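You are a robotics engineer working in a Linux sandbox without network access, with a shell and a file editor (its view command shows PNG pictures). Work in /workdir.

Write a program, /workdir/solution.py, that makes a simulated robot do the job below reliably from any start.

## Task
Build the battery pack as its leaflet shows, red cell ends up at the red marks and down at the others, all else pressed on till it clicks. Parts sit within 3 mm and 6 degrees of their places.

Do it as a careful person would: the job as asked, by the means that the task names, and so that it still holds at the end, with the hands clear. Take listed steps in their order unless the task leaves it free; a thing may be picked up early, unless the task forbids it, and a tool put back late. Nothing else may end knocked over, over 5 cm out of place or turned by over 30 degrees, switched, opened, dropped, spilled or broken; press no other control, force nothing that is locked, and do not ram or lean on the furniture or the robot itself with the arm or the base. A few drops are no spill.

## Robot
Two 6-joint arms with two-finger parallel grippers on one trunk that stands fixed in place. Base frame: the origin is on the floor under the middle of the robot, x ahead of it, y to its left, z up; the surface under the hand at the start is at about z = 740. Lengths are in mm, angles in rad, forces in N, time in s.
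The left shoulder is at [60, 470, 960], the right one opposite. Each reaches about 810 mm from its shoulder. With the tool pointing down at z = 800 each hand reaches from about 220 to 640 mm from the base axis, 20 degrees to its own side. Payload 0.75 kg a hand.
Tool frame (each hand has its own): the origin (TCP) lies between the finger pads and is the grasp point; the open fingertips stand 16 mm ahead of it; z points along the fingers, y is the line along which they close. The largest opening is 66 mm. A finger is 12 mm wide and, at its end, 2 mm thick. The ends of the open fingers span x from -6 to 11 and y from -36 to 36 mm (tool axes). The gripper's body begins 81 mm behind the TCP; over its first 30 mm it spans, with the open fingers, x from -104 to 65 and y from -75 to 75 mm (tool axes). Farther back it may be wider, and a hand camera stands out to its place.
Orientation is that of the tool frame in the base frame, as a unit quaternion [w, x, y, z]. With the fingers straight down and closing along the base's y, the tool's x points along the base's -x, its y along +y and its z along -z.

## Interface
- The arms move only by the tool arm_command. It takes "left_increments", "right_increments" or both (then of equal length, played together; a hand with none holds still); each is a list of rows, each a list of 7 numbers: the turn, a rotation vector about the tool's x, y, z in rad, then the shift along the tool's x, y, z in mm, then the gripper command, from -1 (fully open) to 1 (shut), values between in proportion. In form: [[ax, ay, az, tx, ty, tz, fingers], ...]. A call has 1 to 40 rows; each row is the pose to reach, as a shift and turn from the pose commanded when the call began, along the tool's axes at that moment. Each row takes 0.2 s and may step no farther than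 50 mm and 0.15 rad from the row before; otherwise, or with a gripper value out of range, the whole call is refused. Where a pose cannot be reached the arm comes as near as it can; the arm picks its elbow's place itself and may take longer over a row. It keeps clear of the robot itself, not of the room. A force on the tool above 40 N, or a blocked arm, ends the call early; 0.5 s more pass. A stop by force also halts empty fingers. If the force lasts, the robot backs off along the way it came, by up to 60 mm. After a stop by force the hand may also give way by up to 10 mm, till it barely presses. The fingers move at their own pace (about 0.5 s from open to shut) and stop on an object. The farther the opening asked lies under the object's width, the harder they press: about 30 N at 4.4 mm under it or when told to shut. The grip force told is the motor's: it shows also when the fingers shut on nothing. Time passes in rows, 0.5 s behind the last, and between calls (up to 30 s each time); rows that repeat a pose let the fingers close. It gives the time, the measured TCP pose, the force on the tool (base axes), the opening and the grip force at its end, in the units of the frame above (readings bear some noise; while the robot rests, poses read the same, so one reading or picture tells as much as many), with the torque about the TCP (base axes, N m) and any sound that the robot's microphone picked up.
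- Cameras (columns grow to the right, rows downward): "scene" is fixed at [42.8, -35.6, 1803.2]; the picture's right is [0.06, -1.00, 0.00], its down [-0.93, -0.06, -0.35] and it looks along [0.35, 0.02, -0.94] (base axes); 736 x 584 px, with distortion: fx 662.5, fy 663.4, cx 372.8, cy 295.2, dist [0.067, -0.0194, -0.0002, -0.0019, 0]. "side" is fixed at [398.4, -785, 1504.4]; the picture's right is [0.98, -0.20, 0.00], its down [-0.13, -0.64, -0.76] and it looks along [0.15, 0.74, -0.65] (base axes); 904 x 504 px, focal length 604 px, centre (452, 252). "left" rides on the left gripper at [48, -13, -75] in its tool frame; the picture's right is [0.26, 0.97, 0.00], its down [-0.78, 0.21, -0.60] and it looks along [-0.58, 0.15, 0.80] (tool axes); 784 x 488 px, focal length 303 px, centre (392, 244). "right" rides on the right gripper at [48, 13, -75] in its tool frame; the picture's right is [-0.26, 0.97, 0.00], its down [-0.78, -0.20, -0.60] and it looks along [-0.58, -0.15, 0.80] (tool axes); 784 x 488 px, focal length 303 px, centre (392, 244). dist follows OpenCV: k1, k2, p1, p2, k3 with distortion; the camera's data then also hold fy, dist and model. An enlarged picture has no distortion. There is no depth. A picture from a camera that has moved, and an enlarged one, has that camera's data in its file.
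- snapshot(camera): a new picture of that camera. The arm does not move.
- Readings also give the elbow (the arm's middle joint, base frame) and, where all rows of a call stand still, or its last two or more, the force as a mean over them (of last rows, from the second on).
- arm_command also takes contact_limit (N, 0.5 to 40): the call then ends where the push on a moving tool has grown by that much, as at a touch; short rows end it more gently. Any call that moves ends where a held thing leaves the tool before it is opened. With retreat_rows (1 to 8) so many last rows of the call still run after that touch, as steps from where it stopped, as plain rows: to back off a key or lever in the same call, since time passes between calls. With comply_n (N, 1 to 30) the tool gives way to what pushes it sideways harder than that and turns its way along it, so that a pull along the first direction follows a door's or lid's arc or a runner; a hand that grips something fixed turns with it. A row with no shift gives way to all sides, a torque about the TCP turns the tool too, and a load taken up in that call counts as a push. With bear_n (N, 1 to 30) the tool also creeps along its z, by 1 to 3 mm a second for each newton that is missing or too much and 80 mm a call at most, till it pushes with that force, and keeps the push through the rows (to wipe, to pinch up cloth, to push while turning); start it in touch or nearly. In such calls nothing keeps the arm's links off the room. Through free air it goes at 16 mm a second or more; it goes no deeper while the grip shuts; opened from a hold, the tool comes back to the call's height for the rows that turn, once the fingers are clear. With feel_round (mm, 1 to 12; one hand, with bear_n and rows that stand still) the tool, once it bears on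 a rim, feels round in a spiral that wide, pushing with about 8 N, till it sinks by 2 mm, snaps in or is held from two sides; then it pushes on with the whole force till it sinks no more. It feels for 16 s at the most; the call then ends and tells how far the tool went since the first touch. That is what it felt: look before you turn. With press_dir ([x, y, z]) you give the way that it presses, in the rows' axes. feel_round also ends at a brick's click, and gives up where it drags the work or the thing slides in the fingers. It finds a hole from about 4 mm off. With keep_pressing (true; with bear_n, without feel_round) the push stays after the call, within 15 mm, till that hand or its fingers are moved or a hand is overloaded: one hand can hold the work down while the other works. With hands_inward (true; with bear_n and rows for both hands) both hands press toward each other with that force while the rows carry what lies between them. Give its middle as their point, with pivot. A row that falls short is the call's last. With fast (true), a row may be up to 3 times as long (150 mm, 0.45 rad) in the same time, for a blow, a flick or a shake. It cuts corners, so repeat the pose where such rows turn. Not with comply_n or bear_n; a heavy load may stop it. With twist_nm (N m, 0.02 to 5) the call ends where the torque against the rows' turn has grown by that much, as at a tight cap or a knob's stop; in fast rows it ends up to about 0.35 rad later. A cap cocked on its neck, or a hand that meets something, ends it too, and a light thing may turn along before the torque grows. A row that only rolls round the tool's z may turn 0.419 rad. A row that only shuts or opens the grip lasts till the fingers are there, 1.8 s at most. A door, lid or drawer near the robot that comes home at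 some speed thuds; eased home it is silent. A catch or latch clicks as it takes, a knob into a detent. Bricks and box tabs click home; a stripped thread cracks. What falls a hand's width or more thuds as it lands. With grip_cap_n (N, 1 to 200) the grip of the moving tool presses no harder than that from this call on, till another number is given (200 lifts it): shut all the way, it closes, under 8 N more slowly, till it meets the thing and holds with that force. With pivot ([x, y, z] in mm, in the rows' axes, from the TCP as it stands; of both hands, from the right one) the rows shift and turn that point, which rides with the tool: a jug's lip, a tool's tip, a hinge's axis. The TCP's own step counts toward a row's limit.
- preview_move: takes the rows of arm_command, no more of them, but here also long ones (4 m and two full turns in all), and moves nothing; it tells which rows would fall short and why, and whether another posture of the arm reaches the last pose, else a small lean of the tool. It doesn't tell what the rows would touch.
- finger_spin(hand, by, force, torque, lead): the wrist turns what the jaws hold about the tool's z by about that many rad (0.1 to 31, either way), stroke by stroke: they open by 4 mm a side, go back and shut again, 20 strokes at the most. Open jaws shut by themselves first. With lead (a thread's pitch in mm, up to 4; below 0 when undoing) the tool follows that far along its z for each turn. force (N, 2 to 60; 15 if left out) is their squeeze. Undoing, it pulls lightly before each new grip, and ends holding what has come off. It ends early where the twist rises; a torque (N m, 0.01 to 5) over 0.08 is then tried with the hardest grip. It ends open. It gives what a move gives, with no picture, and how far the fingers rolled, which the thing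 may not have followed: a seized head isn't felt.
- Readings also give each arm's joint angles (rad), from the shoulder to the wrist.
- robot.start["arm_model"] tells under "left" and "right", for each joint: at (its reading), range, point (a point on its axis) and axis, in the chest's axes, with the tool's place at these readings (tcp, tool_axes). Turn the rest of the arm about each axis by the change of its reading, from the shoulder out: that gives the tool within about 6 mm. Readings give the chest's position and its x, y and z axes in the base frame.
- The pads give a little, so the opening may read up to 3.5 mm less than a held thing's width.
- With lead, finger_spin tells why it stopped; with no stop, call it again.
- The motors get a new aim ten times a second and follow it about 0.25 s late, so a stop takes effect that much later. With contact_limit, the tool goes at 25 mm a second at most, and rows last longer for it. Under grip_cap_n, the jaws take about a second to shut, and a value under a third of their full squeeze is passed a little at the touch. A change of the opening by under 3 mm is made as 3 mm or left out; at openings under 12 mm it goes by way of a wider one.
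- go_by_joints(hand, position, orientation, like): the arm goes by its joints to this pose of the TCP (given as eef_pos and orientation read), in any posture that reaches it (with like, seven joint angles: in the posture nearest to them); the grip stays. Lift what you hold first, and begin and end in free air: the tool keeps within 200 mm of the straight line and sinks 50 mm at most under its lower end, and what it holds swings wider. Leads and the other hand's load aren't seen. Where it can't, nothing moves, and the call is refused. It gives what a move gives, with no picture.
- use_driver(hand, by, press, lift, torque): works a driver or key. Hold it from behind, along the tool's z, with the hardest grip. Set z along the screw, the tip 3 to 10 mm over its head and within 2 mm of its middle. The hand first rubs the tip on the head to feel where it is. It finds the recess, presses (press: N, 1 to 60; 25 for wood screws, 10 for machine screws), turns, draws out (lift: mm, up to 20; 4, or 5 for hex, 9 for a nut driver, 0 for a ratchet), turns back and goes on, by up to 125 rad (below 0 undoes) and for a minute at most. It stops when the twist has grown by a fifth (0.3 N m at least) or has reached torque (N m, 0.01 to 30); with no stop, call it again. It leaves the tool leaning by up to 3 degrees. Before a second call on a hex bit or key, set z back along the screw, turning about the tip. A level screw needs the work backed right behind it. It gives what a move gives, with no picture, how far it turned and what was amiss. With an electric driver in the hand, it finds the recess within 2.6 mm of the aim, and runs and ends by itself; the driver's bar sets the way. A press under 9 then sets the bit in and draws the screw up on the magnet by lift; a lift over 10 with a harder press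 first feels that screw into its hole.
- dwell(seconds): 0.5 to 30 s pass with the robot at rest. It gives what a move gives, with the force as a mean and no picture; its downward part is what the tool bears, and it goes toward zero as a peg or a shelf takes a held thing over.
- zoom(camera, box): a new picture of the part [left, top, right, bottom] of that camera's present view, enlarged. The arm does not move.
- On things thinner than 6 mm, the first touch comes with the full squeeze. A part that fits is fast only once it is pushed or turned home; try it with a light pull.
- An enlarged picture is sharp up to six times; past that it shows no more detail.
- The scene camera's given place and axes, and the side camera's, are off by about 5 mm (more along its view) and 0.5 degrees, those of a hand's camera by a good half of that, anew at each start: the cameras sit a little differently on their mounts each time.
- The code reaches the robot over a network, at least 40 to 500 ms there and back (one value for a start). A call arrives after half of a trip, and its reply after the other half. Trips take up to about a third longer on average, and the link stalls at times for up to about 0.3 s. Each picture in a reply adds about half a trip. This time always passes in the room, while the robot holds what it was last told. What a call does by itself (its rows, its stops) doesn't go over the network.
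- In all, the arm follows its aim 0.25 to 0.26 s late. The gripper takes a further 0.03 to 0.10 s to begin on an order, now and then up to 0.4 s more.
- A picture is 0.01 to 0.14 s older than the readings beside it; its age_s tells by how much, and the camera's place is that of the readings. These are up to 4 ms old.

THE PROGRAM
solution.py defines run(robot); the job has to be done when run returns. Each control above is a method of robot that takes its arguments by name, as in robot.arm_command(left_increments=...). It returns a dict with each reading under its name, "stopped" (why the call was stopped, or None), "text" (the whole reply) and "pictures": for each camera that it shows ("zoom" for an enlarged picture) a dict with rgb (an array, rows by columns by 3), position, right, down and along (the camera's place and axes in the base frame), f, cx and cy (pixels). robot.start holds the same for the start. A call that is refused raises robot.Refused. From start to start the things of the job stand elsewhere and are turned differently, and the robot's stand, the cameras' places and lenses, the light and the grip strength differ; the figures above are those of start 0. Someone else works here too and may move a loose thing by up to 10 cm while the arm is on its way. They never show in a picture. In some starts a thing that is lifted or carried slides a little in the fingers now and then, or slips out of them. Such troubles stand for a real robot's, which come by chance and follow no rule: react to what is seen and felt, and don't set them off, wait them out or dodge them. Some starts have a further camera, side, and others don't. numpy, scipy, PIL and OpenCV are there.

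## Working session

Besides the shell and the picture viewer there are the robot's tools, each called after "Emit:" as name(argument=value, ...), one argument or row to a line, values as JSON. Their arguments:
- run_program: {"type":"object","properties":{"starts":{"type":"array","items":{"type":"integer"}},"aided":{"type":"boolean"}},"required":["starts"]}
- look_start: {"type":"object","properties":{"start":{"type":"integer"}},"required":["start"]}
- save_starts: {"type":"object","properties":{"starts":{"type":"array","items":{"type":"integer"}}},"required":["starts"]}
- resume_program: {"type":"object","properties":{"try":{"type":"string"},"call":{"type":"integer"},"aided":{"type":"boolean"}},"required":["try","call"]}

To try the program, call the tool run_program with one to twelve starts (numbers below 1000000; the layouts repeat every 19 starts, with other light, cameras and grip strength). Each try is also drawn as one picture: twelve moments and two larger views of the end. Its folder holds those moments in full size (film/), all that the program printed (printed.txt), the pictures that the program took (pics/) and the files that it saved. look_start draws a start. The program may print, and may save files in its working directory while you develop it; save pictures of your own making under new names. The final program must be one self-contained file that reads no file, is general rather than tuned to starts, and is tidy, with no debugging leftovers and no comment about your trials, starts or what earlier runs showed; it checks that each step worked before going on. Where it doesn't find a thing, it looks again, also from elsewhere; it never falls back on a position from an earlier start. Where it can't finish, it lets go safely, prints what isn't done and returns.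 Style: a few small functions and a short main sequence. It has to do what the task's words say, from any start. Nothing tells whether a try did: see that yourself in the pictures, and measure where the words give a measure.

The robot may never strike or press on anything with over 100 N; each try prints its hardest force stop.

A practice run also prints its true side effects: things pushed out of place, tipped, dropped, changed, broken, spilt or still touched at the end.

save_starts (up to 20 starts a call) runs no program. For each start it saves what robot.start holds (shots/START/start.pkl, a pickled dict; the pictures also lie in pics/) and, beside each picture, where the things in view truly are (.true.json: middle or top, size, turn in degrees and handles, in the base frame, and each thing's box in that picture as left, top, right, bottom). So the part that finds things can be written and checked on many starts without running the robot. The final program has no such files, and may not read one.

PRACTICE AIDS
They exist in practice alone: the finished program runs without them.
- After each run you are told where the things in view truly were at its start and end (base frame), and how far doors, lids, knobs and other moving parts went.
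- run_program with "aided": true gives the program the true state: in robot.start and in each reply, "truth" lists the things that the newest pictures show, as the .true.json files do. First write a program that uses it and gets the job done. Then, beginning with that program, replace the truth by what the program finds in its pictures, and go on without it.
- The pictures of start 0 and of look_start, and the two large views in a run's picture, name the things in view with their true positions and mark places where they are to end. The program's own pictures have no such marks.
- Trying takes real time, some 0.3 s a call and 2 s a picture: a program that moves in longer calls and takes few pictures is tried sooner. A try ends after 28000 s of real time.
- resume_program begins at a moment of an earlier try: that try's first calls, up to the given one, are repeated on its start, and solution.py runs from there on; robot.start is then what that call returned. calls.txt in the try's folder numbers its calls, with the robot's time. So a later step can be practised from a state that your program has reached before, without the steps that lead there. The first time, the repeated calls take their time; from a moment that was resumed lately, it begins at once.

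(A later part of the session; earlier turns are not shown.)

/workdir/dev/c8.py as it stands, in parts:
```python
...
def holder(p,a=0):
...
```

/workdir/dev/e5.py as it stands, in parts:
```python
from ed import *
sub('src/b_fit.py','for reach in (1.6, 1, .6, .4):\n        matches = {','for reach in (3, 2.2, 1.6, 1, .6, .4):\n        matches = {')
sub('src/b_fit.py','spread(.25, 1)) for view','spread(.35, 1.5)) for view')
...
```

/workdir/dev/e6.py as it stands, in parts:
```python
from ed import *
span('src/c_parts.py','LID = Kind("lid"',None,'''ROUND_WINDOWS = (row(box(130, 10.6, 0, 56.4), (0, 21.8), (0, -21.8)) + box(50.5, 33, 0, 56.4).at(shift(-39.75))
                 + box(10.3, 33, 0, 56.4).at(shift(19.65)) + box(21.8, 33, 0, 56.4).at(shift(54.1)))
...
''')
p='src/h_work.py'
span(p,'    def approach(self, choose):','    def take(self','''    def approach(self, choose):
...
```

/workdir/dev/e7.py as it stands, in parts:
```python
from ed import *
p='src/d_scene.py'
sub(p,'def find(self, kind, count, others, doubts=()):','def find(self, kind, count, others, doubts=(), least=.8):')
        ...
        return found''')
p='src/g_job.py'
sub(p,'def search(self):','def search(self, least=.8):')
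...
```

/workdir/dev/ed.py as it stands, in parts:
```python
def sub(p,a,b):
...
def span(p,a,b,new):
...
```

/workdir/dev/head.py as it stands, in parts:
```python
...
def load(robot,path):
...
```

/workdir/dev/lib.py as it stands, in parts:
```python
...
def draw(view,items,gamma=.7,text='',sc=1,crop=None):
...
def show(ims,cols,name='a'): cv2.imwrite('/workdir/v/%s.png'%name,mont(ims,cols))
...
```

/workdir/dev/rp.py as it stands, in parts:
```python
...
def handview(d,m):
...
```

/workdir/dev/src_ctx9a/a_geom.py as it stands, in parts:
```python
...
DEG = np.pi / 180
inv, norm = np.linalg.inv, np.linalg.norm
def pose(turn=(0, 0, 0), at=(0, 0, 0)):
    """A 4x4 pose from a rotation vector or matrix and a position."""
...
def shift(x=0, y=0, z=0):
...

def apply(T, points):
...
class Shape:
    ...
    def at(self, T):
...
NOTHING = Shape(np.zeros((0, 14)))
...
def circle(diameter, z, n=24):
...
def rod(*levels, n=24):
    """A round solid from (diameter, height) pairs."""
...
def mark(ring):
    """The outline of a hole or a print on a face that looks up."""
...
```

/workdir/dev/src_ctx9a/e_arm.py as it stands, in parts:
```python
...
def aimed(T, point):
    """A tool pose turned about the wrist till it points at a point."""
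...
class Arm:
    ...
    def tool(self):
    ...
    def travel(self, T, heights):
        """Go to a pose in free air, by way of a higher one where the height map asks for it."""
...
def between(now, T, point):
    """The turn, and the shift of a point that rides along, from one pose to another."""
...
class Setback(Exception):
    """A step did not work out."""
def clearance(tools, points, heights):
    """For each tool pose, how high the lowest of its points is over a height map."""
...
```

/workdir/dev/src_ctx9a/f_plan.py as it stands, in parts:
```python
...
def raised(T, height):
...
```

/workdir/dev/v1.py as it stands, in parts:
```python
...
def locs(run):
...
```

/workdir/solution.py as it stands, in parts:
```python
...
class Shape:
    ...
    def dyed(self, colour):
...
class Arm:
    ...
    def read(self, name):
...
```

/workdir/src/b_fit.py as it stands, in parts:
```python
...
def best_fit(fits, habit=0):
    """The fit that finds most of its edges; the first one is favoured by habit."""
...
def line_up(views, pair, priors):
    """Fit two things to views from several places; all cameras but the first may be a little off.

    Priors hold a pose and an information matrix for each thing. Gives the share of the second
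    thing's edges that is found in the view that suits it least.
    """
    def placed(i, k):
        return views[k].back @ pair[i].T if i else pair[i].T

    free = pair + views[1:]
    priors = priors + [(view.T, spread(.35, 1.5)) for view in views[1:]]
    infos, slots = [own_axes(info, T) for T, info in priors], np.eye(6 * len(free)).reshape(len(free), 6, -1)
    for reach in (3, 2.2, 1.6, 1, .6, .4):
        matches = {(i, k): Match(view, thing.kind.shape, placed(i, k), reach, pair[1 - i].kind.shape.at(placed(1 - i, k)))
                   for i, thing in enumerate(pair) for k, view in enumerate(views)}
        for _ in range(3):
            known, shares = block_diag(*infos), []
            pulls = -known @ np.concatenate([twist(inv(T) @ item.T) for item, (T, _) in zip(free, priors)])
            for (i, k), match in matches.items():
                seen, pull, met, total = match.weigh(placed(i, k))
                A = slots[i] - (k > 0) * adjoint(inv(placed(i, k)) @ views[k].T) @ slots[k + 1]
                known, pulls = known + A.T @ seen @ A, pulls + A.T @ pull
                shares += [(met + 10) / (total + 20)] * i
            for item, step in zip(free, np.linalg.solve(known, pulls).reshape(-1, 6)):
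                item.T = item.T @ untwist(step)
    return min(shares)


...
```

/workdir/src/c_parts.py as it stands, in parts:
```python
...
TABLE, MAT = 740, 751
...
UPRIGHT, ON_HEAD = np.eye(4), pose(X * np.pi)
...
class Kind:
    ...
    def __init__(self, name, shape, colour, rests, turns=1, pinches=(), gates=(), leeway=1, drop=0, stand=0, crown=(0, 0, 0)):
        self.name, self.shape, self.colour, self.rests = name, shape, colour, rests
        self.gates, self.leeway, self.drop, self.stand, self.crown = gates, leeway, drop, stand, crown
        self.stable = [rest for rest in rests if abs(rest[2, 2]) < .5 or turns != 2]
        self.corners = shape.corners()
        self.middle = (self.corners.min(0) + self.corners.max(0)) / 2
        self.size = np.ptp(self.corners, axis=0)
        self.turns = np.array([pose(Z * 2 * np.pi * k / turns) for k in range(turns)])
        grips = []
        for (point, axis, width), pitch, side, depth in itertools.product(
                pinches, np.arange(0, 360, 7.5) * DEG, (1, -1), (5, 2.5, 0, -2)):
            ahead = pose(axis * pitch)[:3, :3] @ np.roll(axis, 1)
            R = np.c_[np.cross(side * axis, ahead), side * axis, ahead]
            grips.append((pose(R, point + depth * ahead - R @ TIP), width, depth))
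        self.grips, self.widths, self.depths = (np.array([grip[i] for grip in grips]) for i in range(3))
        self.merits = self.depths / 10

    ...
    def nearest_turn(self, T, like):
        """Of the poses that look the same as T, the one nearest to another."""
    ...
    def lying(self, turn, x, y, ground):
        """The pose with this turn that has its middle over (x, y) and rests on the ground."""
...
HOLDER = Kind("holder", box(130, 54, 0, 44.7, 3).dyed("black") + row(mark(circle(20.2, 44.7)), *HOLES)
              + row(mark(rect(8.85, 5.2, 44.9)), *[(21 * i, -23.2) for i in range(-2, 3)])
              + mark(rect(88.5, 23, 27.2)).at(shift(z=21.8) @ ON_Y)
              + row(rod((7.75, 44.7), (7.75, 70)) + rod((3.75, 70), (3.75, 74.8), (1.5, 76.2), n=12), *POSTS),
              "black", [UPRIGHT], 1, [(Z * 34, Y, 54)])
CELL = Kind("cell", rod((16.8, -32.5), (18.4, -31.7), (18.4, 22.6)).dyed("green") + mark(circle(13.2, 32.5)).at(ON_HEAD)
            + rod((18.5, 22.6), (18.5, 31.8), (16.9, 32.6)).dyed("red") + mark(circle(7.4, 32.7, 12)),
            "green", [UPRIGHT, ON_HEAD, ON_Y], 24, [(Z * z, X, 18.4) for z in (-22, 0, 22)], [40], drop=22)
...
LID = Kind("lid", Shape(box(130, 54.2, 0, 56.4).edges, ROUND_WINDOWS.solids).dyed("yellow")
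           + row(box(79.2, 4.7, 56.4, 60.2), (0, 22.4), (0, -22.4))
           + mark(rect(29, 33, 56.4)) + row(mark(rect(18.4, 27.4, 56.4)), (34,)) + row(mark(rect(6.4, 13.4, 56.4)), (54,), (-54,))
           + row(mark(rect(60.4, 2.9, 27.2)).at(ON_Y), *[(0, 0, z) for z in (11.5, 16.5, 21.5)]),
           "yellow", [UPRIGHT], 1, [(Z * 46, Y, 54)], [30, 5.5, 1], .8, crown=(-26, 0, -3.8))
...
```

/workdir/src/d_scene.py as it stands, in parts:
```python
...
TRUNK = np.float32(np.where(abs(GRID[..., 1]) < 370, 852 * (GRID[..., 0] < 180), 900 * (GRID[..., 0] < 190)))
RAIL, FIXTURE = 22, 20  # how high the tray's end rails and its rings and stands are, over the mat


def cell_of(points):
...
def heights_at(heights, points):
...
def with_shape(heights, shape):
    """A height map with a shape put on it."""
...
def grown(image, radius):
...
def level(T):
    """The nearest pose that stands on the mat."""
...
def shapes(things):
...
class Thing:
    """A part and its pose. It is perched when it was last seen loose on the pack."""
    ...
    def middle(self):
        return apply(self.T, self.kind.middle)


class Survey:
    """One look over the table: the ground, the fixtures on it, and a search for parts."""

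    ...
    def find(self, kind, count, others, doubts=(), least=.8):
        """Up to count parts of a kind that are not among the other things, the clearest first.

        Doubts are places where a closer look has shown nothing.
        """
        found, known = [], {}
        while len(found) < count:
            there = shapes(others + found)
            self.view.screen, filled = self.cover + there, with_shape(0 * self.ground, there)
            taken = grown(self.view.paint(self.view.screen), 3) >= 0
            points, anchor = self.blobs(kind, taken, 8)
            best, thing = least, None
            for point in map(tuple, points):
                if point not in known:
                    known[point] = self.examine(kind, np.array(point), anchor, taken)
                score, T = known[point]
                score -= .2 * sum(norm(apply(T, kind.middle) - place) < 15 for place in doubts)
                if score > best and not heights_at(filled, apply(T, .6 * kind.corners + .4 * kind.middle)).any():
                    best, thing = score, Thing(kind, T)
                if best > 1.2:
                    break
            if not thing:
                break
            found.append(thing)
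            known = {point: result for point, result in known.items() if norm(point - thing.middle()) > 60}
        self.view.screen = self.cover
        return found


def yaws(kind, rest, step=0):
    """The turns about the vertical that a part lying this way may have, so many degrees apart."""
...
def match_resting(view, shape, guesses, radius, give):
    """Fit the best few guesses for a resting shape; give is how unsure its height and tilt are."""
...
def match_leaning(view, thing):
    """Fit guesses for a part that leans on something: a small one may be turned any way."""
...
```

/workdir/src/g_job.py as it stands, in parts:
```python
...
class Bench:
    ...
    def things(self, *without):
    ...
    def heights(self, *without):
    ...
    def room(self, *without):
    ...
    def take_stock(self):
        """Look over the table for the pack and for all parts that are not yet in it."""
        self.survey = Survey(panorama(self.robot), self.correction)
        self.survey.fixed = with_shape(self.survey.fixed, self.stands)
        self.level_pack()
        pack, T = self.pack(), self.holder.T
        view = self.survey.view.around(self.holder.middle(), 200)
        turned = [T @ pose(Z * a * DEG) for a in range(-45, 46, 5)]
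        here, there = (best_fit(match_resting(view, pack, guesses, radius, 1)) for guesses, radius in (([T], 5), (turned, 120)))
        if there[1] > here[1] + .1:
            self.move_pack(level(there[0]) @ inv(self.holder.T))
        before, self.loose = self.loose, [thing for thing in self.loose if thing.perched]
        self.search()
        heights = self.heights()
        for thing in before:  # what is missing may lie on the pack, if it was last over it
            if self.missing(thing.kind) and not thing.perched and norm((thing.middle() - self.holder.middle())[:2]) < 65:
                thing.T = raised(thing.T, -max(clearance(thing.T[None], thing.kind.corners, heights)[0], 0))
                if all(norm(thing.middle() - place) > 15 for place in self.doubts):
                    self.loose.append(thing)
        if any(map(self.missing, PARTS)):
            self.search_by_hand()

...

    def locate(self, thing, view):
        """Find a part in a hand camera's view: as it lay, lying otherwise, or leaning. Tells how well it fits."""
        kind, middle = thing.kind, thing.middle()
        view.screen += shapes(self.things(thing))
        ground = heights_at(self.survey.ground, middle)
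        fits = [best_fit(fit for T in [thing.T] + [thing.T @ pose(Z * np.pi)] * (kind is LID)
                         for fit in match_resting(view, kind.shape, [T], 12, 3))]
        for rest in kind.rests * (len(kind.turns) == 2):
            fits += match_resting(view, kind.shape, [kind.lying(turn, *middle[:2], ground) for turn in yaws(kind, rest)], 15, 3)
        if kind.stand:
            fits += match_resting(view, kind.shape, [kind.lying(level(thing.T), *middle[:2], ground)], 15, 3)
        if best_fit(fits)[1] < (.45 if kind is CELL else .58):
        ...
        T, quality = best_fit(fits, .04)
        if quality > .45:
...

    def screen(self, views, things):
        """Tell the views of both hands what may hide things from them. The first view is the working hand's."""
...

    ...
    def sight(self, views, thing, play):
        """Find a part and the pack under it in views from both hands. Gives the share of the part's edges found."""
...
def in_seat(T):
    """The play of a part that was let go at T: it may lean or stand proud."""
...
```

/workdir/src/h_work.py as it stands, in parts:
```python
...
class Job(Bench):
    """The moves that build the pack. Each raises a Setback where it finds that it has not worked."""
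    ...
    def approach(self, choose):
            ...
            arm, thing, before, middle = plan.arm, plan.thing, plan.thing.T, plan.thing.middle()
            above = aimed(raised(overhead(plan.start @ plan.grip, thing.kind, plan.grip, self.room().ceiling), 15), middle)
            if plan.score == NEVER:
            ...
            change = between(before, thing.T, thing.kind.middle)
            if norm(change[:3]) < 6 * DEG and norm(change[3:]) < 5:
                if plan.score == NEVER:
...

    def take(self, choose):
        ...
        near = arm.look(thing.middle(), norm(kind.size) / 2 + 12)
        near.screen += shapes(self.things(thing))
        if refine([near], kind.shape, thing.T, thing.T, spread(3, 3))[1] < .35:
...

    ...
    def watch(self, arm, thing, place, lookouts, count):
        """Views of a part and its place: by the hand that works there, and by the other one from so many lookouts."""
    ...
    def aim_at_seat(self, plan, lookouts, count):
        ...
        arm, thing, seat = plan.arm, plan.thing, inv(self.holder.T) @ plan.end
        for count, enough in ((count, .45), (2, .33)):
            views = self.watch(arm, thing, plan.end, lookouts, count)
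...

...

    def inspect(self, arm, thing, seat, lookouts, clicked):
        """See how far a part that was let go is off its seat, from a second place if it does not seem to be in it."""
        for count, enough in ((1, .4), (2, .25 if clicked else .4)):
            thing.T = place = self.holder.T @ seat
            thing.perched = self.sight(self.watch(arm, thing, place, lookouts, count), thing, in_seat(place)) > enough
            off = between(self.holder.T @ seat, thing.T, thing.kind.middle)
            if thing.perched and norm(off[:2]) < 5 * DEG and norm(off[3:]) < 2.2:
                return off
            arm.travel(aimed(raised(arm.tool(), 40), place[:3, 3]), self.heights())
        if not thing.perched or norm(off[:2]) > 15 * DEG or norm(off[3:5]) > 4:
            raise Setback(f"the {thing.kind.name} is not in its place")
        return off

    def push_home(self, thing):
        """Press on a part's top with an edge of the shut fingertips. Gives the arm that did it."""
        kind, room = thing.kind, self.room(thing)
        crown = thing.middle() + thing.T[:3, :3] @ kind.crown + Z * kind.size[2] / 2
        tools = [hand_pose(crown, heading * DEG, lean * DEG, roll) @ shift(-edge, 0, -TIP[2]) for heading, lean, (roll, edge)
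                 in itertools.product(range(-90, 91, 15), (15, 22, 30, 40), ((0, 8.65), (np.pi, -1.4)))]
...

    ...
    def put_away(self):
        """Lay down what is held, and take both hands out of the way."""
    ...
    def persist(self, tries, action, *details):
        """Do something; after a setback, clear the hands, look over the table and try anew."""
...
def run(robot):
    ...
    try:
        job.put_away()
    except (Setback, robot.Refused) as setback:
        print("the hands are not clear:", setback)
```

View /workdir/v/a.png

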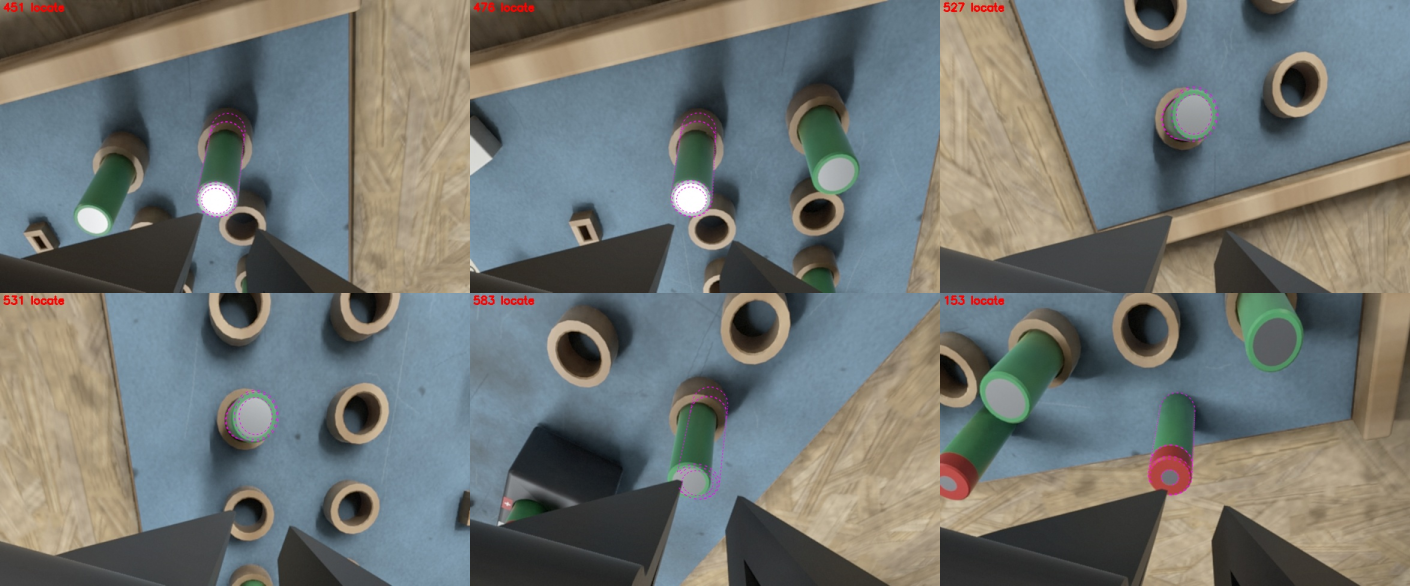

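```bash
cd /workdir/dev && cp -r ../src src_ctx10a && cat > e8.py <<'E'
from ed import *
B,C,D,G,H='src/b_fit.py','src/c_parts.py','src/d_scene.py','src/g_job.py','src/h_work.py'
sub(B,"thing's edges that is found in the view that suits it least.","thing's edges that at least two of the views show.")
sub(B,"    return min(shares)","    return sorted(shares)[-2]")
sub(C,"        self.size = np.ptp(self.corners, axis=0)\n","        self.size, self.core = np.ptp(self.corners, axis=0), .6 * self.corners + .4 * self.middle\n")
sub(D,"apply(T, .6 * kind.corners + .4 * kind.middle)","apply(T, kind.core)")
sub(D,'''        return apply(self.T, self.kind.middle)
''','''        return apply(self.T, self.kind.middle)

    def top(self):
        return np.r_[self.middle()[:2], apply(self.T, self.kind.corners)[:, 2].max()]
''')
span(G,"    def locate(","    def screen(",'''    def surroundings(self, thing):
        """What may hide some of a loose part: the other things, and the ring that a cell may stand in."""
        in_ring = thing.kind is CELL and abs(thing.T[2, 2]) > .9 and heights_at(grown(self.survey.fixed, 8), thing.middle()) > MAT
        return shapes(self.things(thing)) + (RING.at(shift(*thing.middle()[:2], MAT)) if in_ring else NOTHING)

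    def locate(self, thing, view):
        """Find a part in a hand camera's view: as it lay, lying otherwise, or leaning. Tells how well it fits."""
        kind, middle, small = thing.kind, thing.middle(), len(thing.kind.turns) == 2
        view.screen += self.surroundings(thing)
        ground = heights_at(self.survey.ground, middle)
        fits = [best_fit(fit for T in [thing.T] + [thing.T @ pose(Z * np.pi)] * (kind is LID)
                         for fit in match_resting(view, kind.shape, [T], 12, 3))]
        for rest in kind.rests * small:
            fits += match_resting(view, kind.shape, [kind.lying(turn, *middle[:2], ground) for turn in yaws(kind, rest)], 15, 3)
        if kind.stand:
            fits += match_resting(view, kind.shape, [kind.lying(level(thing.T), *middle[:2], ground)], 15, 3)
        if best_fit(fits)[1] < (.85 if small else .45 if kind is CELL else .58):
            fits += [(T, quality - .07) for T, quality in match_leaning(view, thing)]
        filled = with_shape(0 * self.survey.ground, shapes(self.things(thing))) * (not thing.perched)
        T, quality = best_fit(((T, quality * (clearance(T[None], kind.core, filled)[0] > 0)) for T, quality in fits), .04)
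        if quality > .45:
            thing.T = kind.nearest_turn(T, thing.T)
        return quality

''')
sub(D,"RAIL, FIXTURE = 22, 20  # how high the tray's end rails and its rings and stands are, over the mat\n","RAIL, FIXTURE = 22, 20  # how high the tray's end rails and its rings and stands are, over the mat\nRING = rod((34, 0), (34, FIXTURE), n=12)\n")
sub(G,"                    self.loose.append(thing)\n","                    thing.perched = True\n                    self.loose.append(thing)\n")
sub(H,"self.room().ceiling), 15), middle)","self.room().ceiling), 15), thing.top())")
sub(H,"if norm(change[:3]) < 6 * DEG and","if norm(change[:3]) < (10 if thing.kind is CELL else 6) * DEG and")
sub(H,"near.screen += shapes(self.things(thing))","near.screen += self.surroundings(thing)")
sub(H,"for count, enough in ((count, .45), (2, .33)):","for count, enough in ((count, .45), (2, .38)):")
span(H,"    def inspect(","    def push_home(",'''    def inspect(self, arm, thing, seat, lookouts, clicked):
        """See how far a part that was let go is off its seat, from more places if it does not seem to be in it."""
        thing.perched = True
        for count in (1, 2):
            thing.T = place = self.holder.T @ seat
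            if count > 1:
                arm.travel(aimed(raised(arm.tool(), 40), thing.top()), self.heights())
            seen = self.sight(self.watch(arm, thing, place, lookouts, count), thing, in_seat(place)) > .4
            if not seen:
                thing.T = self.holder.T @ seat
            off = between(self.holder.T @ seat, thing.T, thing.kind.middle)
            if seen and norm(off[:2]) < 5 * DEG and norm(off[3:]) < 2.2:
                return off
        if not clicked and (not seen or norm(off[:2]) > 15 * DEG or norm(off[3:5]) > 4):
            raise Setback(f"the {thing.kind.name} is not in its place")
        return off

''')
E
python e8.py && cd .. && bash mk.sh x0 && cat > dev/v2.py <<'E'
from rp import *
from v1 import locs
ims=[]
for run in map(int,sys.argv[1:]):
    for d,name,q,mid,m in locs(run):
        if name!='cell' or q>.62: continue
        kind=CELL
        S=pickle.load(open(sorted(f for f in glob.glob(d+'/state*.pkl') if 'survey' in pickle.load(open(f,'rb')))[0],'rb'))
        v=handview(d,m);job=Job.__new__(Job);job.holder=Thing(HOLDER,S['holder']);job.built=[];job.survey=types.SimpleNamespace(**S['survey'])
        near=min(S['loose'],key=lambda t:norm(t[1][:2,3]-mid[:2]));th=Thing(CELL,near[1]);job.loose=[th]
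        q2=job.locate(th,v);print(d[-11:],m,'%.2f -> %.2f'%(q,q2),th.middle()-mid,'%.2f'%th.T[2,2],flush=True)
E
cd dev; OMP_NUM_THREADS=1 timeout 500 python v2.py 31
```

```text
031_start43 379 0.50 -> 0.60 [ 0.45  0.78 -1.49] -1.00
031_start43 439 0.51 -> 0.51 [ 1.55  1.29 -0.06] -1.00
031_start43 484 0.57 -> 0.50 [-0.03 -0.01 -0.26] -1.00
031_start43 547 0.49 -> 0.50 [0.96 1.81 1.02] -1.00
031_start51 388 0.62 -> 0.39 [ 55.13   0.05 -22.19] 0.00
031_start51 436 0.60 -> 0.41 [ -4.87  -0.25 -24.59] 0.00
031_start51 488 0.59 -> 0.00 [ -4.27  96.05 -21.69] 0.00
031_start51 537 0.59 -> 0.00 [ -4.47 191.75 -21.79] 0.00
031_start65 451 0.47 -> 0.52 [0.99 1.75 4.87] -1.00
031_start65 454 0.40 -> 0.46 [0.75 2.03 2.73] -1.00
031_start65 476 0.48 -> 0.49 [0.26 0.81 3.46] -1.00
031_start65 479 0.46 -> 0.55 [-0.06 -0.08  0.81] -1.00
031_start65 527 0.50 -> 0.47 [-0.1  -2.46  0.43] -1.00
031_start65 531 0.45 -> 0.46 [ 1.35 -0.13  6.73] -1.00
031_start65 534 0.50 -> 0.48 [-0.44 -2.43  4.72] -1.00
031_start65 583 0.45 -> 0.62 [-4.16 -0.97 -1.77] -1.00
031_start65 605 0.60 -> 0.66 [-0.73 -0.    0.29] -1.00
031_start65 657 0.52 -> 0.50 [ 1.18  1.68 -0.39] -1.00
031_start65 660 0.54 -> 0.48 [ 0.63  1.12 -1.11] -1.00
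```

```bash
cd /workdir/dev && cat > v3.py <<'E'
from rp import *
from v1 import locs
ims=[]
want=set(map(int,sys.argv[2:]))
for d,name,q,mid,m in locs(int(sys.argv[1])):
    if name!='cell' or m not in want: continue
    S=pickle.load(open(sorted(f for f in glob.glob(d+'/state*.pkl') if 'survey' in pickle.load(open(f,'rb')))[0],'rb'))
    v=handview(d,m);job=Job.__new__(Job);job.holder=Thing(HOLDER,S['holder']);job.built=[];job.survey=types.SimpleNamespace(**S['survey'])
    near=min(S['loose'],key=lambda t:norm(t[1][:2,3]-mid[:2]));th=Thing(CELL,near[1]);job.loose=[th]
    q2=job.locate(th,v);c=(th.top()*2+th.middle())/3
    ims+=[draw(v,[],sc=3,crop=(c,170),text=str(m)),draw(v,[(CELL.shape,th.T)],sc=3,crop=(c,170),text='%.2f'%q2)]
show(ims,4)
E
OMP_NUM_THREADS=1 timeout 500 python v3.py 31 454 531 547 153
```

```text
(no output)
```

View /workdir/v/a.png

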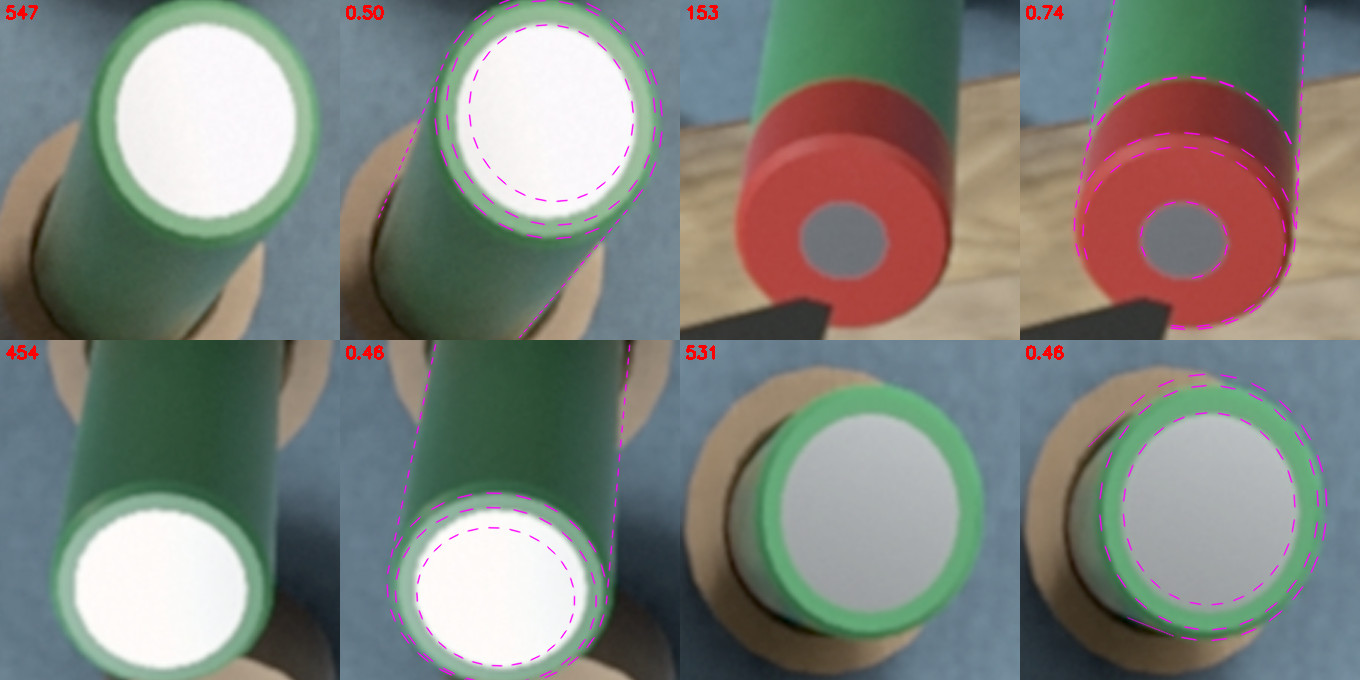

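```bash
cd /workdir/dev && cat > v4.py <<'E'
from rp import *
from v1 import locs
data=[]
for d,name,q,mid,m in locs(31):
    if name!='cell' or q>.62 or '51' in d[-2:]: continue
    S=pickle.load(open(sorted(f for f in glob.glob(d+'/state*.pkl') if 'survey' in pickle.load(open(f,'rb')))[0],'rb'))
    v=handview(d,m);v.screen+=RING.at(shift(*mid[:2],MAT));data.append((v,CELL.lying(ON_HEAD,*mid[:2],MAT)))
for dia,top,ch in[(13.2,16.8,.8),(14,16.8,.8),(14.3,16.8,.8),(14.6,16.8,.8),(14.9,16.8,.8),(14.5,17.2,.6),(14.5,17.5,.45),(14.5,17.8,.3),(14.5,16.5,1)]:
    sh=rod((top,-32.5),(18.4,-32.5+ch),(18.4,22.6))+mark(circle(dia,32.5)).at(ON_HEAD)
    r=[best_fit(match_resting(v,sh,[T],8,3)) for v,T in data]
    print(dia,top,ch,'q %.3f min %.2f'%(np.mean([x[1] for x in r]),min(x[1] for x in r)),'z',np.mean([x[0][2,3] for x in r]).round(1),np.std([x[0][2,3] for x in r]).round(1))
E
OMP_NUM_THREADS=1 timeout 500 python v4.py
```

```text
13.2 16.8 0.8 q 0.529 min 0.45 z 784.6 0.9
14 16.8 0.8 q 0.693 min 0.63 z 784.8 1.0
14.3 16.8 0.8 q 0.696 min 0.64 z 783.9 0.8
14.6 16.8 0.8 q 0.652 min 0.60 z 783.2 0.6
14.9 16.8 0.8 q 0.577 min 0.50 z 783.2 0.7
14.5 17.2 0.6 q 0.698 min 0.63 z 782.6 0.6
14.5 17.5 0.45 q 0.689 min 0.62 z 782.5 0.5
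14.5 17.8 0.3 q 0.680 min 0.63 z 782.2 0.5
14.5 16.5 1 q 0.625 min 0.57 z 783.5 0.9
```

```bash
cd /workdir/dev && sed -i 's/^for dia,top,ch in.*/for dia,top,ch in[(14.15,16.8,.8),(14.2,17,.7),(14.2,17.2,.6),(14.2,17.4,.5),(14,17.2,.6),(14.35,17.2,.6)]:/' v4.py && OMP_NUM_THREADS=1 timeout 500 python v4.py
```

```text
14.15 16.8 0.8 q 0.699 min 0.64 z 784.4 1.0
14.2 17 0.7 q 0.706 min 0.64 z 783.9 0.6
14.2 17.2 0.6 q 0.702 min 0.64 z 783.3 0.8
14.2 17.4 0.5 q 0.690 min 0.63 z 783.0 0.6
14 17.2 0.6 q 0.680 min 0.61 z 784.0 0.5
14.35 17.2 0.6 q 0.707 min 0.64 z 782.9 0.8
```

```bash
cd /workdir/dev && cat > e9.py <<'E'
from ed import *
B,C,D,G,H='src/b_fit.py','src/c_parts.py','src/d_scene.py','src/g_job.py','src/h_work.py'
sub(C,"rod((16.8, -32.5), (18.4, -31.7), (18.4, 22.6)).dyed(\"green\") + mark(circle(13.2, 32.5))","rod((17, -32.5), (18.4, -31.8), (18.4, 22.6)).dyed(\"green\") + mark(circle(14.2, 32.5))")
sub(G,"(.85 if small else .45 if kind is CELL else .58)","(.85 if small else .58)")
sub(H,'''        job.put_away()
    except (Setback, robot.Refused) as setback:
        print("the hands are not clear:", setback)''','''        job.persist(4, job.put_away)
    except Setback:
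        print("not done: clearing the hands")''')
E
python e9.py && cd .. && bash mk.sh x0 && python -c "import ast;ast.parse(open('solution.py').read())"
```

```text
(no output)
```

Emit:
run_program(
  starts=[76,70,58,59,61,63,66,68],
)

```text
start 76: the program ran to its end; ended at 1719 s after 1336 calls; force stops 0; side effects: none; picture: runs/032_start76/film.png
truly, at the start (base frame, mm): battery cell middle [578.0, 238.0, 783.0], turned -18.0 degrees; battery cell middle [556.0, 90.0, 783.0], turned -90.0 degrees; battery cell middle [473.0, 125.0, 783.0], turned 41.0 degrees; battery cell middle [496.0, 282.0, 783.0], turned -90.0 degrees; battery cell middle [654.0, 113.0, 749.0], turned -85.0 degrees; battery cell middle [466.0, 191.0, 783.0], turned 149.0 degrees; battery cell middle [556.0, 186.0, 783.0], turned -90.0 degrees; battery cell middle [496.0, 90.0, 783.0], turned -90.0 degrees; battery cell middle [556.0, 282.0, 783.0], turned -90.0 degrees; battery cell middle [456.0, 252.0, 783.0], turned -130.0 degrees; protection board middle [466.0, -220.0, 767.0], turned -90.0 degrees; blade fuse middle [605.0, -8.0, 756.0], turned 27.0 degrees; terminal block middle [313.0, 50.0, 765.0], turned 7.0 degrees; charge gauge middle [618.0, 199.0, 759.0], turned -11.0 degrees; battery lid middle [467.0, -336.0, 781.0], turned 4.0 degrees; release button middle [327.0, 94.0, 758.0], turned -164.0 degrees
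truly, at the end (base frame, mm): battery cell middle [506.0, 14.0, 787.0], turned 61.0 degrees; battery cell middle [529.0, -50.0, 787.0], turned -74.0 degrees; battery cell middle [507.0, -29.0, 787.0], turned 57.0 degrees; battery cell middle [506.0, -7.0, 787.0], turned 35.0 degrees; battery cell middle [529.0, -71.0, 787.0], turned -152.0 degrees; battery cell middle [527.0, 14.0, 788.0], turned 165.0 degrees; battery cell middle [507.0, -50.0, 787.0], turned -30.0 degrees; battery cell middle [528.0, -28.0, 787.0], turned -13.0 degrees; battery cell middle [528.0, -8.0, 787.0], turned -28.0 degrees; battery cell middle [507.0, -70.0, 787.0], turned -104.0 degrees; protection board middle [518.0, -28.0, 827.0], turned -89.0 degrees; blade fuse middle [517.0, 6.0, 835.0], turned -89.0 degrees; terminal block middle [518.0, -28.0, 839.0], turned 91.0 degrees; charge gauge middle [518.0, -62.0, 839.0], turned -90.0 degrees; battery lid middle [518.0, -28.0, 825.0], turned -89.0 degrees; release button middle [517.0, 26.0, 853.0], turned 91.0 degrees
setback: the holder is not where it was

start 70: the program did not end by itself; ended at 126 s after 96 calls; force stops 0; side effects: none; picture: runs/032_start70/film.png
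truly, at the start (base frame, mm): battery cell middle [556.0, 234.0, 783.0], turned -90.0 degrees; battery cell middle [556.0, 90.0, 783.0], turned -90.0 degrees; battery cell middle [400.0, 142.0, 783.0], turned -161.0 degrees; battery cell middle [496.0, 282.0, 783.0], turned -90.0 degrees; battery cell middle [537.0, 151.0, 783.0], turned 48.0 degrees; battery cell middle [457.0, 202.0, 783.0], turned -169.0 degrees; battery cell middle [556.0, 186.0, 783.0], turned -90.0 degrees; battery cell middle [421.0, 57.0, 783.0], turned 115.0 degrees; battery cell middle [556.0, 282.0, 783.0], turned -90.0 degrees; battery cell middle [460.0, 254.0, 783.0], turned -177.0 degrees; protection board middle [466.0, -220.0, 767.0], turned -90.0 degrees; blade fuse middle [311.0, -29.0, 756.0], turned 163.0 degrees; terminal block middle [599.0, 45.0, 765.0], turned -71.0 degrees; charge gauge middle [354.0, -64.0, 759.0], turned -60.0 degrees; battery lid middle [582.0, -187.0, 781.0], turned -106.0 degrees; release button middle [279.0, 18.0, 749.0], turned -156.0 degrees
truly, at the end (base frame, mm): battery cell middle [556.0, 234.0, 783.0], turned -90.0 degrees; battery cell middle [556.0, 90.0, 783.0], turned -90.0 degrees; battery cell middle [400.0, 142.0, 783.0], turned -161.0 degrees; battery cell middle [496.0, 282.0, 783.0], turned -90.0 degrees; battery cell middle [537.0, 151.0, 783.0], turned 48.0 degrees; battery cell middle [457.0, 202.0, 783.0], turned -169.0 degrees; battery cell middle [556.0, 186.0, 783.0], turned -90.0 degrees; battery cell middle [421.0, 57.0, 783.0], turned 115.0 degrees; battery cell middle [556.0, 282.0, 783.0], turned -90.0 degrees; battery cell middle [460.0, 254.0, 783.0], turned -177.0 degrees; protection board middle [466.0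, -220.0, 767.0], turned -90.0 degrees; blade fuse middle [311.0, -29.0, 756.0], turned 163.0 degrees; terminal block middle [599.0, 45.0, 765.0], turned -71.0 degrees; charge gauge middle [354.0, -64.0, 759.0], turned -60.0 degrees; battery lid middle [582.0, -187.0, 781.0], turned -106.0 degrees; release button middle [279.0, 18.0, 749.0], turned -156.0 degrees

start 58: the program ran to its end; ended at 2325 s after 1533 calls; force stops 0; side effects: none; picture: runs/032_start58/film.png
truly, at the start (base frame, mm): battery cell middle [556.0, 234.0, 783.0], turned -90.0 degrees; battery cell middle [556.0, 90.0, 783.0], turned -90.0 degrees; battery cell middle [469.0, 125.0, 783.0], turned -57.0 degrees; battery cell middle [496.0, 282.0, 783.0], turned -90.0 degrees; battery cell middle [587.0, 132.0, 783.0], turned -63.0 degrees; battery cell middle [452.0, 174.0, 783.0], turned 129.0 degrees; battery cell middle [556.0, 186.0, 783.0], turned -90.0 degrees; battery cell middle [459.0, 17.0, 783.0], turned 123.0 degrees; battery cell middle [556.0, 282.0, 783.0], turned -90.0 degrees; battery cell middle [433.0, 239.0, 783.0], turned -55.0 degrees; protection board middle [466.0, -220.0, 767.0], turned -90.0 degrees; blade fuse middle [280.0, 21.0, 745.0], turned 42.0 degrees; terminal block middle [381.0, -144.0, 765.0], turned 108.0 degrees; charge gauge middle [391.0, -2.0, 759.0], turned 105.0 degrees; battery lid middle [561.0, -220.0, 781.0], turned -90.0 degrees; release button middle [572.0, 31.0, 758.0], turned 132.0 degrees
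truly, at the end (base frame, mm): battery cell middle [500.0, -28.0, 787.0], turned -29.0 degrees; battery cell middle [501.0, -7.0, 787.0], turned 13.0 degrees; battery cell middle [521.0, -29.0, 787.0], turned -123.0 degrees; battery cell middle [523.0, -8.0, 787.0], turned 11.0 degrees; battery cell middle [519.0, -71.0, 787.0], turned -148.0 degrees; battery cell middle [524.0, 13.0, 787.0], turned 30.0 degrees; battery cell middle [520.0, -50.0, 787.0], turned -59.0 degrees; battery cell middle [503.0, 14.0, 787.0], turned 75.0 degrees; battery cell middle [499.0, -49.0, 787.0], turned -18.0 degrees; battery cell middle [498.0, -70.0, 787.0], turned 142.0 degrees; protection board middle [511.0, -28.0, 827.0], turned -93.0 degrees; blade fuse middle [513.0, 6.0, 836.0], turned 86.0 degrees; terminal block middle [511.0, -28.0, 839.0], turned -94.0 degrees; charge gauge middle [509.0, -62.0, 839.0], turned -93.0 degrees; battery lid middle [511.0, -28.0, 825.0], turned -93.0 degrees; release button middle [514.0, 25.0, 853.0], turned -93.0 degrees
setback: the fuse is not in the fingers
setback: the gauge has slid too far in the fingers
setback: the lid does not go home

start 59: the program ran to its end; ended at 1862 s after 1232 calls; force stops 0; side effects: none; picture: runs/032_start59/film.png
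truly, at the start (base frame, mm): battery cell middle [556.0, 234.0, 783.0], turned -90.0 degrees; battery cell middle [556.0, 90.0, 783.0], turned -90.0 degrees; battery cell middle [449.0, 136.0, 783.0], turned 162.0 degrees; battery cell middle [496.0, 282.0, 783.0], turned -90.0 degrees; battery cell middle [591.0, 123.0, 783.0], turned -40.0 degrees; battery cell middle [519.0, 192.0, 783.0], turned 119.0 degrees; battery cell middle [556.0, 186.0, 783.0], turned -90.0 degrees; battery cell middle [458.0, 80.0, 783.0], turned -149.0 degrees; battery cell middle [556.0, 282.0, 783.0], turned -90.0 degrees; battery cell middle [437.0, 262.0, 783.0], turned 72.0 degrees; protection board middle [466.0, -220.0, 767.0], turned -90.0 degrees; blade fuse middle [590.0, 248.0, 756.0], turned -81.0 degrees; terminal block middle [353.0, 50.0, 765.0], turned -133.0 degrees; charge gauge middle [350.0, 251.0, 759.0], turned -79.0 degrees; battery lid middle [351.0, -334.0, 781.0], turned -18.0 degrees; release button middle [586.0, -18.0, 758.0], turned -122.0 degrees
truly, at the end (base frame, mm): battery cell middle [506.0, -69.0, 787.0], turned -42.0 degrees; battery cell middle [527.0, -48.0, 787.0], turned -43.0 degrees; battery cell middle [506.0, 16.0, 787.0], turned 113.0 degrees; battery cell middle [506.0, -6.0, 787.0], turned 31.0 degrees; battery cell middle [527.0, -69.0, 787.0], turned -32.0 degrees; battery cell middle [527.0, -26.0, 787.0], turned 14.0 degrees; battery cell middle [506.0, -48.0, 787.0], turned -25.0 degrees; battery cell middle [506.0, -27.0, 787.0], turned 146.0 degrees; battery cell middle [527.0, -6.0, 787.0], turned -46.0 degrees; battery cell middle [527.0, 15.0, 787.0], turned -83.0 degrees; protection board middle [516.0, -26.0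, 827.0], turned -90.0 degrees; blade fuse middle [516.0, 8.0, 835.0], turned 89.0 degrees; terminal block middle [516.0, -26.0, 840.0], turned -90.0 degrees; charge gauge middle [516.0, -61.0, 839.0], turned -90.0 degrees; battery lid middle [516.0, -26.0, 825.0], turned -91.0 degrees; release button middle [515.0, -81.0, 854.0], turned -91.0 degrees

start 61: the program ran to its end; ended at 1451 s after 1015 calls; force stops 0; side effects: none; picture: runs/032_start61/film.png
truly, at the start (base frame, mm): battery cell middle [556.0, 234.0, 783.0], turned -90.0 degrees; battery cell middle [556.0, 90.0, 783.0], turned -90.0 degrees; battery cell middle [496.0, 138.0, 783.0], turned -90.0 degrees; battery cell middle [496.0, 282.0, 783.0], turned -90.0 degrees; battery cell middle [556.0, 138.0, 783.0], turned -90.0 degrees; battery cell middle [520.0, 190.0, 783.0], turned -99.0 degrees; battery cell middle [556.0, 186.0, 783.0], turned -90.0 degrees; battery cell middle [396.0, 111.0, 783.0], turned -160.0 degrees; battery cell middle [556.0, 282.0, 783.0], turned -90.0 degrees; battery cell middle [459.0, 207.0, 783.0], turned -36.0 degrees; protection board middle [466.0, -220.0, 767.0], turned -90.0 degrees; blade fuse middle [614.0, 24.0, 756.0], turned 88.0 degrees; terminal block middle [433.0, -55.0, 765.0], turned -140.0 degrees; charge gauge middle [429.0, 19.0, 759.0], turned 40.0 degrees; battery lid middle [544.0, -290.0, 781.0], turned -76.0 degrees; release button middle [338.0, -310.0, 758.0], turned -121.0 degrees
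truly, at the end (base frame, mm): battery cell middle [509.0, -69.0, 787.0], turned 178.0 degrees; battery cell middle [529.0, -6.0, 787.0], turned -138.0 degrees; battery cell middle [508.0, 14.0, 787.0], turned 13.0 degrees; battery cell middle [509.0, -48.0, 787.0], turned -12.0 degrees; battery cell middle [530.0, -69.0, 787.0], turned -41.0 degrees; battery cell middle [530.0, -28.0, 787.0], turned 168.0 degrees; battery cell middle [530.0, -48.0, 787.0], turned -40.0 degrees; battery cell middle [509.0, -27.0, 787.0], turned 126.0 degrees; battery cell middle [509.0, -7.0, 787.0], turned -15.0 degrees; battery cell middle [529.0, 15.0, 787.0], turned -135.0 degrees; protection board middle [519.0, -27.0, 827.0], turned -89.0 degrees; blade fuse middle [679.0, -34.0, 745.0], turned -1.0 degrees; terminal block middle [433.0, -55.0, 765.0], turned -140.0 degrees; charge gauge middle [429.0, 19.0, 759.0], turned 32.0 degrees; battery lid middle [544.0, -290.0, 781.0], turned -76.0 degrees; release button middle [338.0, -310.0, 758.0], turned -121.0 degrees
setback: the fuse is not in the fingers
setback: the fuse is out of reach
setback: the fuse is out of reach
setback: the fuse is out of reach
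setback: the fuse is out of reach
setback: the fuse is out of reach
setback: the fuse is out of reach
setback: the fuse is out of reach
setback: the fuse is out of reach
not done: fuse, terminal block, gauge, lid, button, button

start 63: the program did not end by itself; ended at 122 s after 90 calls; force stops 0; side effects: none; picture: runs/032_start63/film.png
truly, at the start (base frame, mm): battery cell middle [655.0, 218.0, 749.0], turned 85.0 degrees; battery cell middle [556.0, 90.0, 783.0], turned -90.0 degrees; battery cell middle [496.0, 138.0, 783.0], turned -90.0 degrees; battery cell middle [496.0, 282.0, 783.0], turned -90.0 degrees; battery cell middle [670.0, 140.0, 749.0], turned 88.0 degrees; battery cell middle [462.0, 193.0, 783.0], turned -29.0 degrees; battery cell middle [556.0, 186.0, 783.0], turned -90.0 degrees; battery cell middle [463.0, 92.0, 783.0], turned -168.0 degrees; battery cell middle [556.0, 282.0, 783.0], turned -90.0 degrees; battery cell middle [496.0, 234.0, 783.0], turned -90.0 degrees; protection board middle [466.0, -220.0, 767.0], turned -90.0 degrees; blade fuse middle [614.0, 39.0, 756.0], turned -99.0 degrees; terminal block middle [320.0, 191.0, 765.0], turned 117.0 degrees; charge gauge middle [413.0, -3.0, 759.0], turned -62.0 degrees; battery lid middle [572.0, -300.0, 781.0], turned 104.0 degrees; release button middle [354.0, -241.0, 758.0], turned -12.0 degrees
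truly, at the end (base frame, mm): battery cell middle [655.0, 218.0, 749.0], turned 85.0 degrees; battery cell middle [556.0, 90.0, 783.0], turned -90.0 degrees; battery cell middle [496.0, 138.0, 783.0], turned -90.0 degrees; battery cell middle [496.0, 282.0, 783.0], turned -90.0 degrees; battery cell middle [670.0, 140.0, 749.0], turned 88.0 degrees; battery cell middle [462.0, 193.0, 783.0], turned -29.0 degrees; battery cell middle [556.0, 186.0, 783.0], turned -90.0 degrees; battery cell middle [463.0, 92.0, 783.0], turned -168.0 degrees; battery cell middle [556.0, 282.0, 783.0], turned -90.0 degrees; battery cell middle [496.0, 234.0, 783.0], turned -90.0 degrees; protection board middle [466.0, -220.0, 767.0], turned -90.0 degrees; blade fuse middle [614.0, 39.0, 756.0], turned -99.0 degrees; terminal block middle [320.0, 191.0, 765.0], turned 117.0 degrees; charge gauge middle [413.0, -3.0, 759.0], turned -62.0 degrees; battery lid middle [572.0, -300.0, 781.0], turned 104.0 degrees; release button middle [354.0, -241.0, 758.0], turned -12.0 degrees

start 66: the program ran to its end; ended at 1807 s after 1226 calls; force stops 0; side effects: none; picture: runs/032_start66/film.png
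truly, at the start (base frame, mm): battery cell middle [654.0, 224.0, 749.0], turned 94.0 degrees; battery cell middle [556.0, 90.0, 783.0], turned -90.0 degrees; battery cell middle [496.0, 138.0, 783.0], turned -90.0 degrees; battery cell middle [496.0, 282.0, 783.0], turned -90.0 degrees; battery cell middle [614.0, 109.0, 783.0], turned 149.0 degrees; battery cell middle [496.0, 186.0, 783.0], turned -90.0 degrees; battery cell middle [556.0, 186.0, 783.0], turned -90.0 degrees; battery cell middle [472.0, 62.0, 783.0], turned 118.0 degrees; battery cell middle [556.0, 282.0, 783.0], turned -90.0 degrees; battery cell middle [460.0, 238.0, 783.0], turned -2.0 degrees; protection board middle [466.0, -220.0, 767.0], turned -90.0 degrees; blade fuse middle [273.0, -211.0, 745.0], turned 1.0 degrees; terminal block middle [435.0, 301.0, 765.0], turned -67.0 degrees; charge gauge middle [578.0, 51.0, 759.0], turned -134.0 degrees; battery lid middle [566.0, -315.0, 781.0], turned -106.0 degrees; release button middle [277.0, -101.0, 747.0], turned 148.0 degrees
truly, at the end (base frame, mm): battery cell middle [523.0, -70.0, 787.0], turned -174.0 degrees; battery cell middle [523.0, -49.0, 787.0], turned -41.0 degrees; battery cell middle [502.0, -28.0, 787.0], turned -29.0 degrees; battery cell middle [523.0, -7.0, 787.0], turned 3.0 degrees; battery cell middle [502.0, -70.0, 787.0], turned 101.0 degrees; battery cell middle [502.0, 14.0, 787.0], turned -124.0 degrees; battery cell middle [502.0, -49.0, 787.0], turned -74.0 degrees; battery cell middle [523.0, -28.0, 787.0], turned 95.0 degrees; battery cell middle [502.0, -7.0, 787.0], turned -12.0 degrees; battery cell middle [523.0, 14.0, 787.0], turned -102.0 degrees; protection board middle [513.0, -28.0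, 827.0], turned -90.0 degrees; blade fuse middle [513.0, 6.0, 836.0], turned -88.0 degrees; terminal block middle [513.0, -28.0, 839.0], turned 90.0 degrees; charge gauge middle [512.0, -62.0, 839.0], turned -91.0 degrees; battery lid middle [513.0, -28.0, 825.0], turned -92.0 degrees; release button middle [511.0, -82.0, 853.0], turned 88.0 degrees
setback: the cell is not in the fingers

start 68: the program ran to its end; ended at 1650 s after 1263 calls; force stops 0; side effects: none; picture: runs/032_start68/film.png
truly, at the start (base frame, mm): battery cell middle [531.0, 247.0, 783.0], turned -58.0 degrees; battery cell middle [556.0, 90.0, 783.0], turned -90.0 degrees; battery cell middle [440.0, 115.0, 783.0], turned -18.0 degrees; battery cell middle [496.0, 282.0, 783.0], turned -90.0 degrees; battery cell middle [530.0, 128.0, 783.0], turned -10.0 degrees; battery cell middle [398.0, 198.0, 783.0], turned 75.0 degrees; battery cell middle [556.0, 186.0, 783.0], turned -90.0 degrees; battery cell middle [414.0, 48.0, 783.0], turned 41.0 degrees; battery cell middle [556.0, 282.0, 783.0], turned -90.0 degrees; battery cell middle [459.0, 265.0, 783.0], turned 135.0 degrees; protection board middle [466.0, -220.0, 767.0], turned -90.0 degrees; blade fuse middle [572.0, -20.0, 756.0], turned -136.0 degrees; terminal block middle [357.0, 278.0, 765.0], turned -103.0 degrees; charge gauge middle [609.0, -12.0, 759.0], turned -34.0 degrees; battery lid middle [561.0, -220.0, 781.0], turned -90.0 degrees; release button middle [351.0, -264.0, 758.0], turned 173.0 degrees
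truly, at the end (base frame, mm): battery cell middle [522.0, -70.0, 787.0], turned -146.0 degrees; battery cell middle [523.0, -50.0, 787.0], turned -51.0 degrees; battery cell middle [502.0, -28.0, 787.0], turned 0.0 degrees; battery cell middle [524.0, -8.0, 787.0], turned 176.0 degrees; battery cell middle [501.0, -70.0, 787.0], turned -80.0 degrees; battery cell middle [523.0, -29.0, 788.0], turned 101.0 degrees; battery cell middle [503.0, -7.0, 787.0], turned -147.0 degrees; battery cell middle [503.0, 14.0, 787.0], turned 57.0 degrees; battery cell middle [502.0, -49.0, 787.0], turned -29.0 degrees; battery cell middle [524.0, 13.0, 787.0], turned 142.0 degrees; protection board middle [513.0, -28.0, 827.0], turned -91.0 degrees; blade fuse middle [514.0, 6.0, 835.0], turned 90.0 degrees; terminal block middle [513.0, -28.0, 839.0], turned -91.0 degrees; charge gauge middle [512.0, -62.0, 839.0], turned -92.0 degrees; battery lid middle [513.0, -28.0, 825.0], turned -92.0 degrees; release button middle [511.0, -82.0, 853.0], turned -92.0 degrees
```

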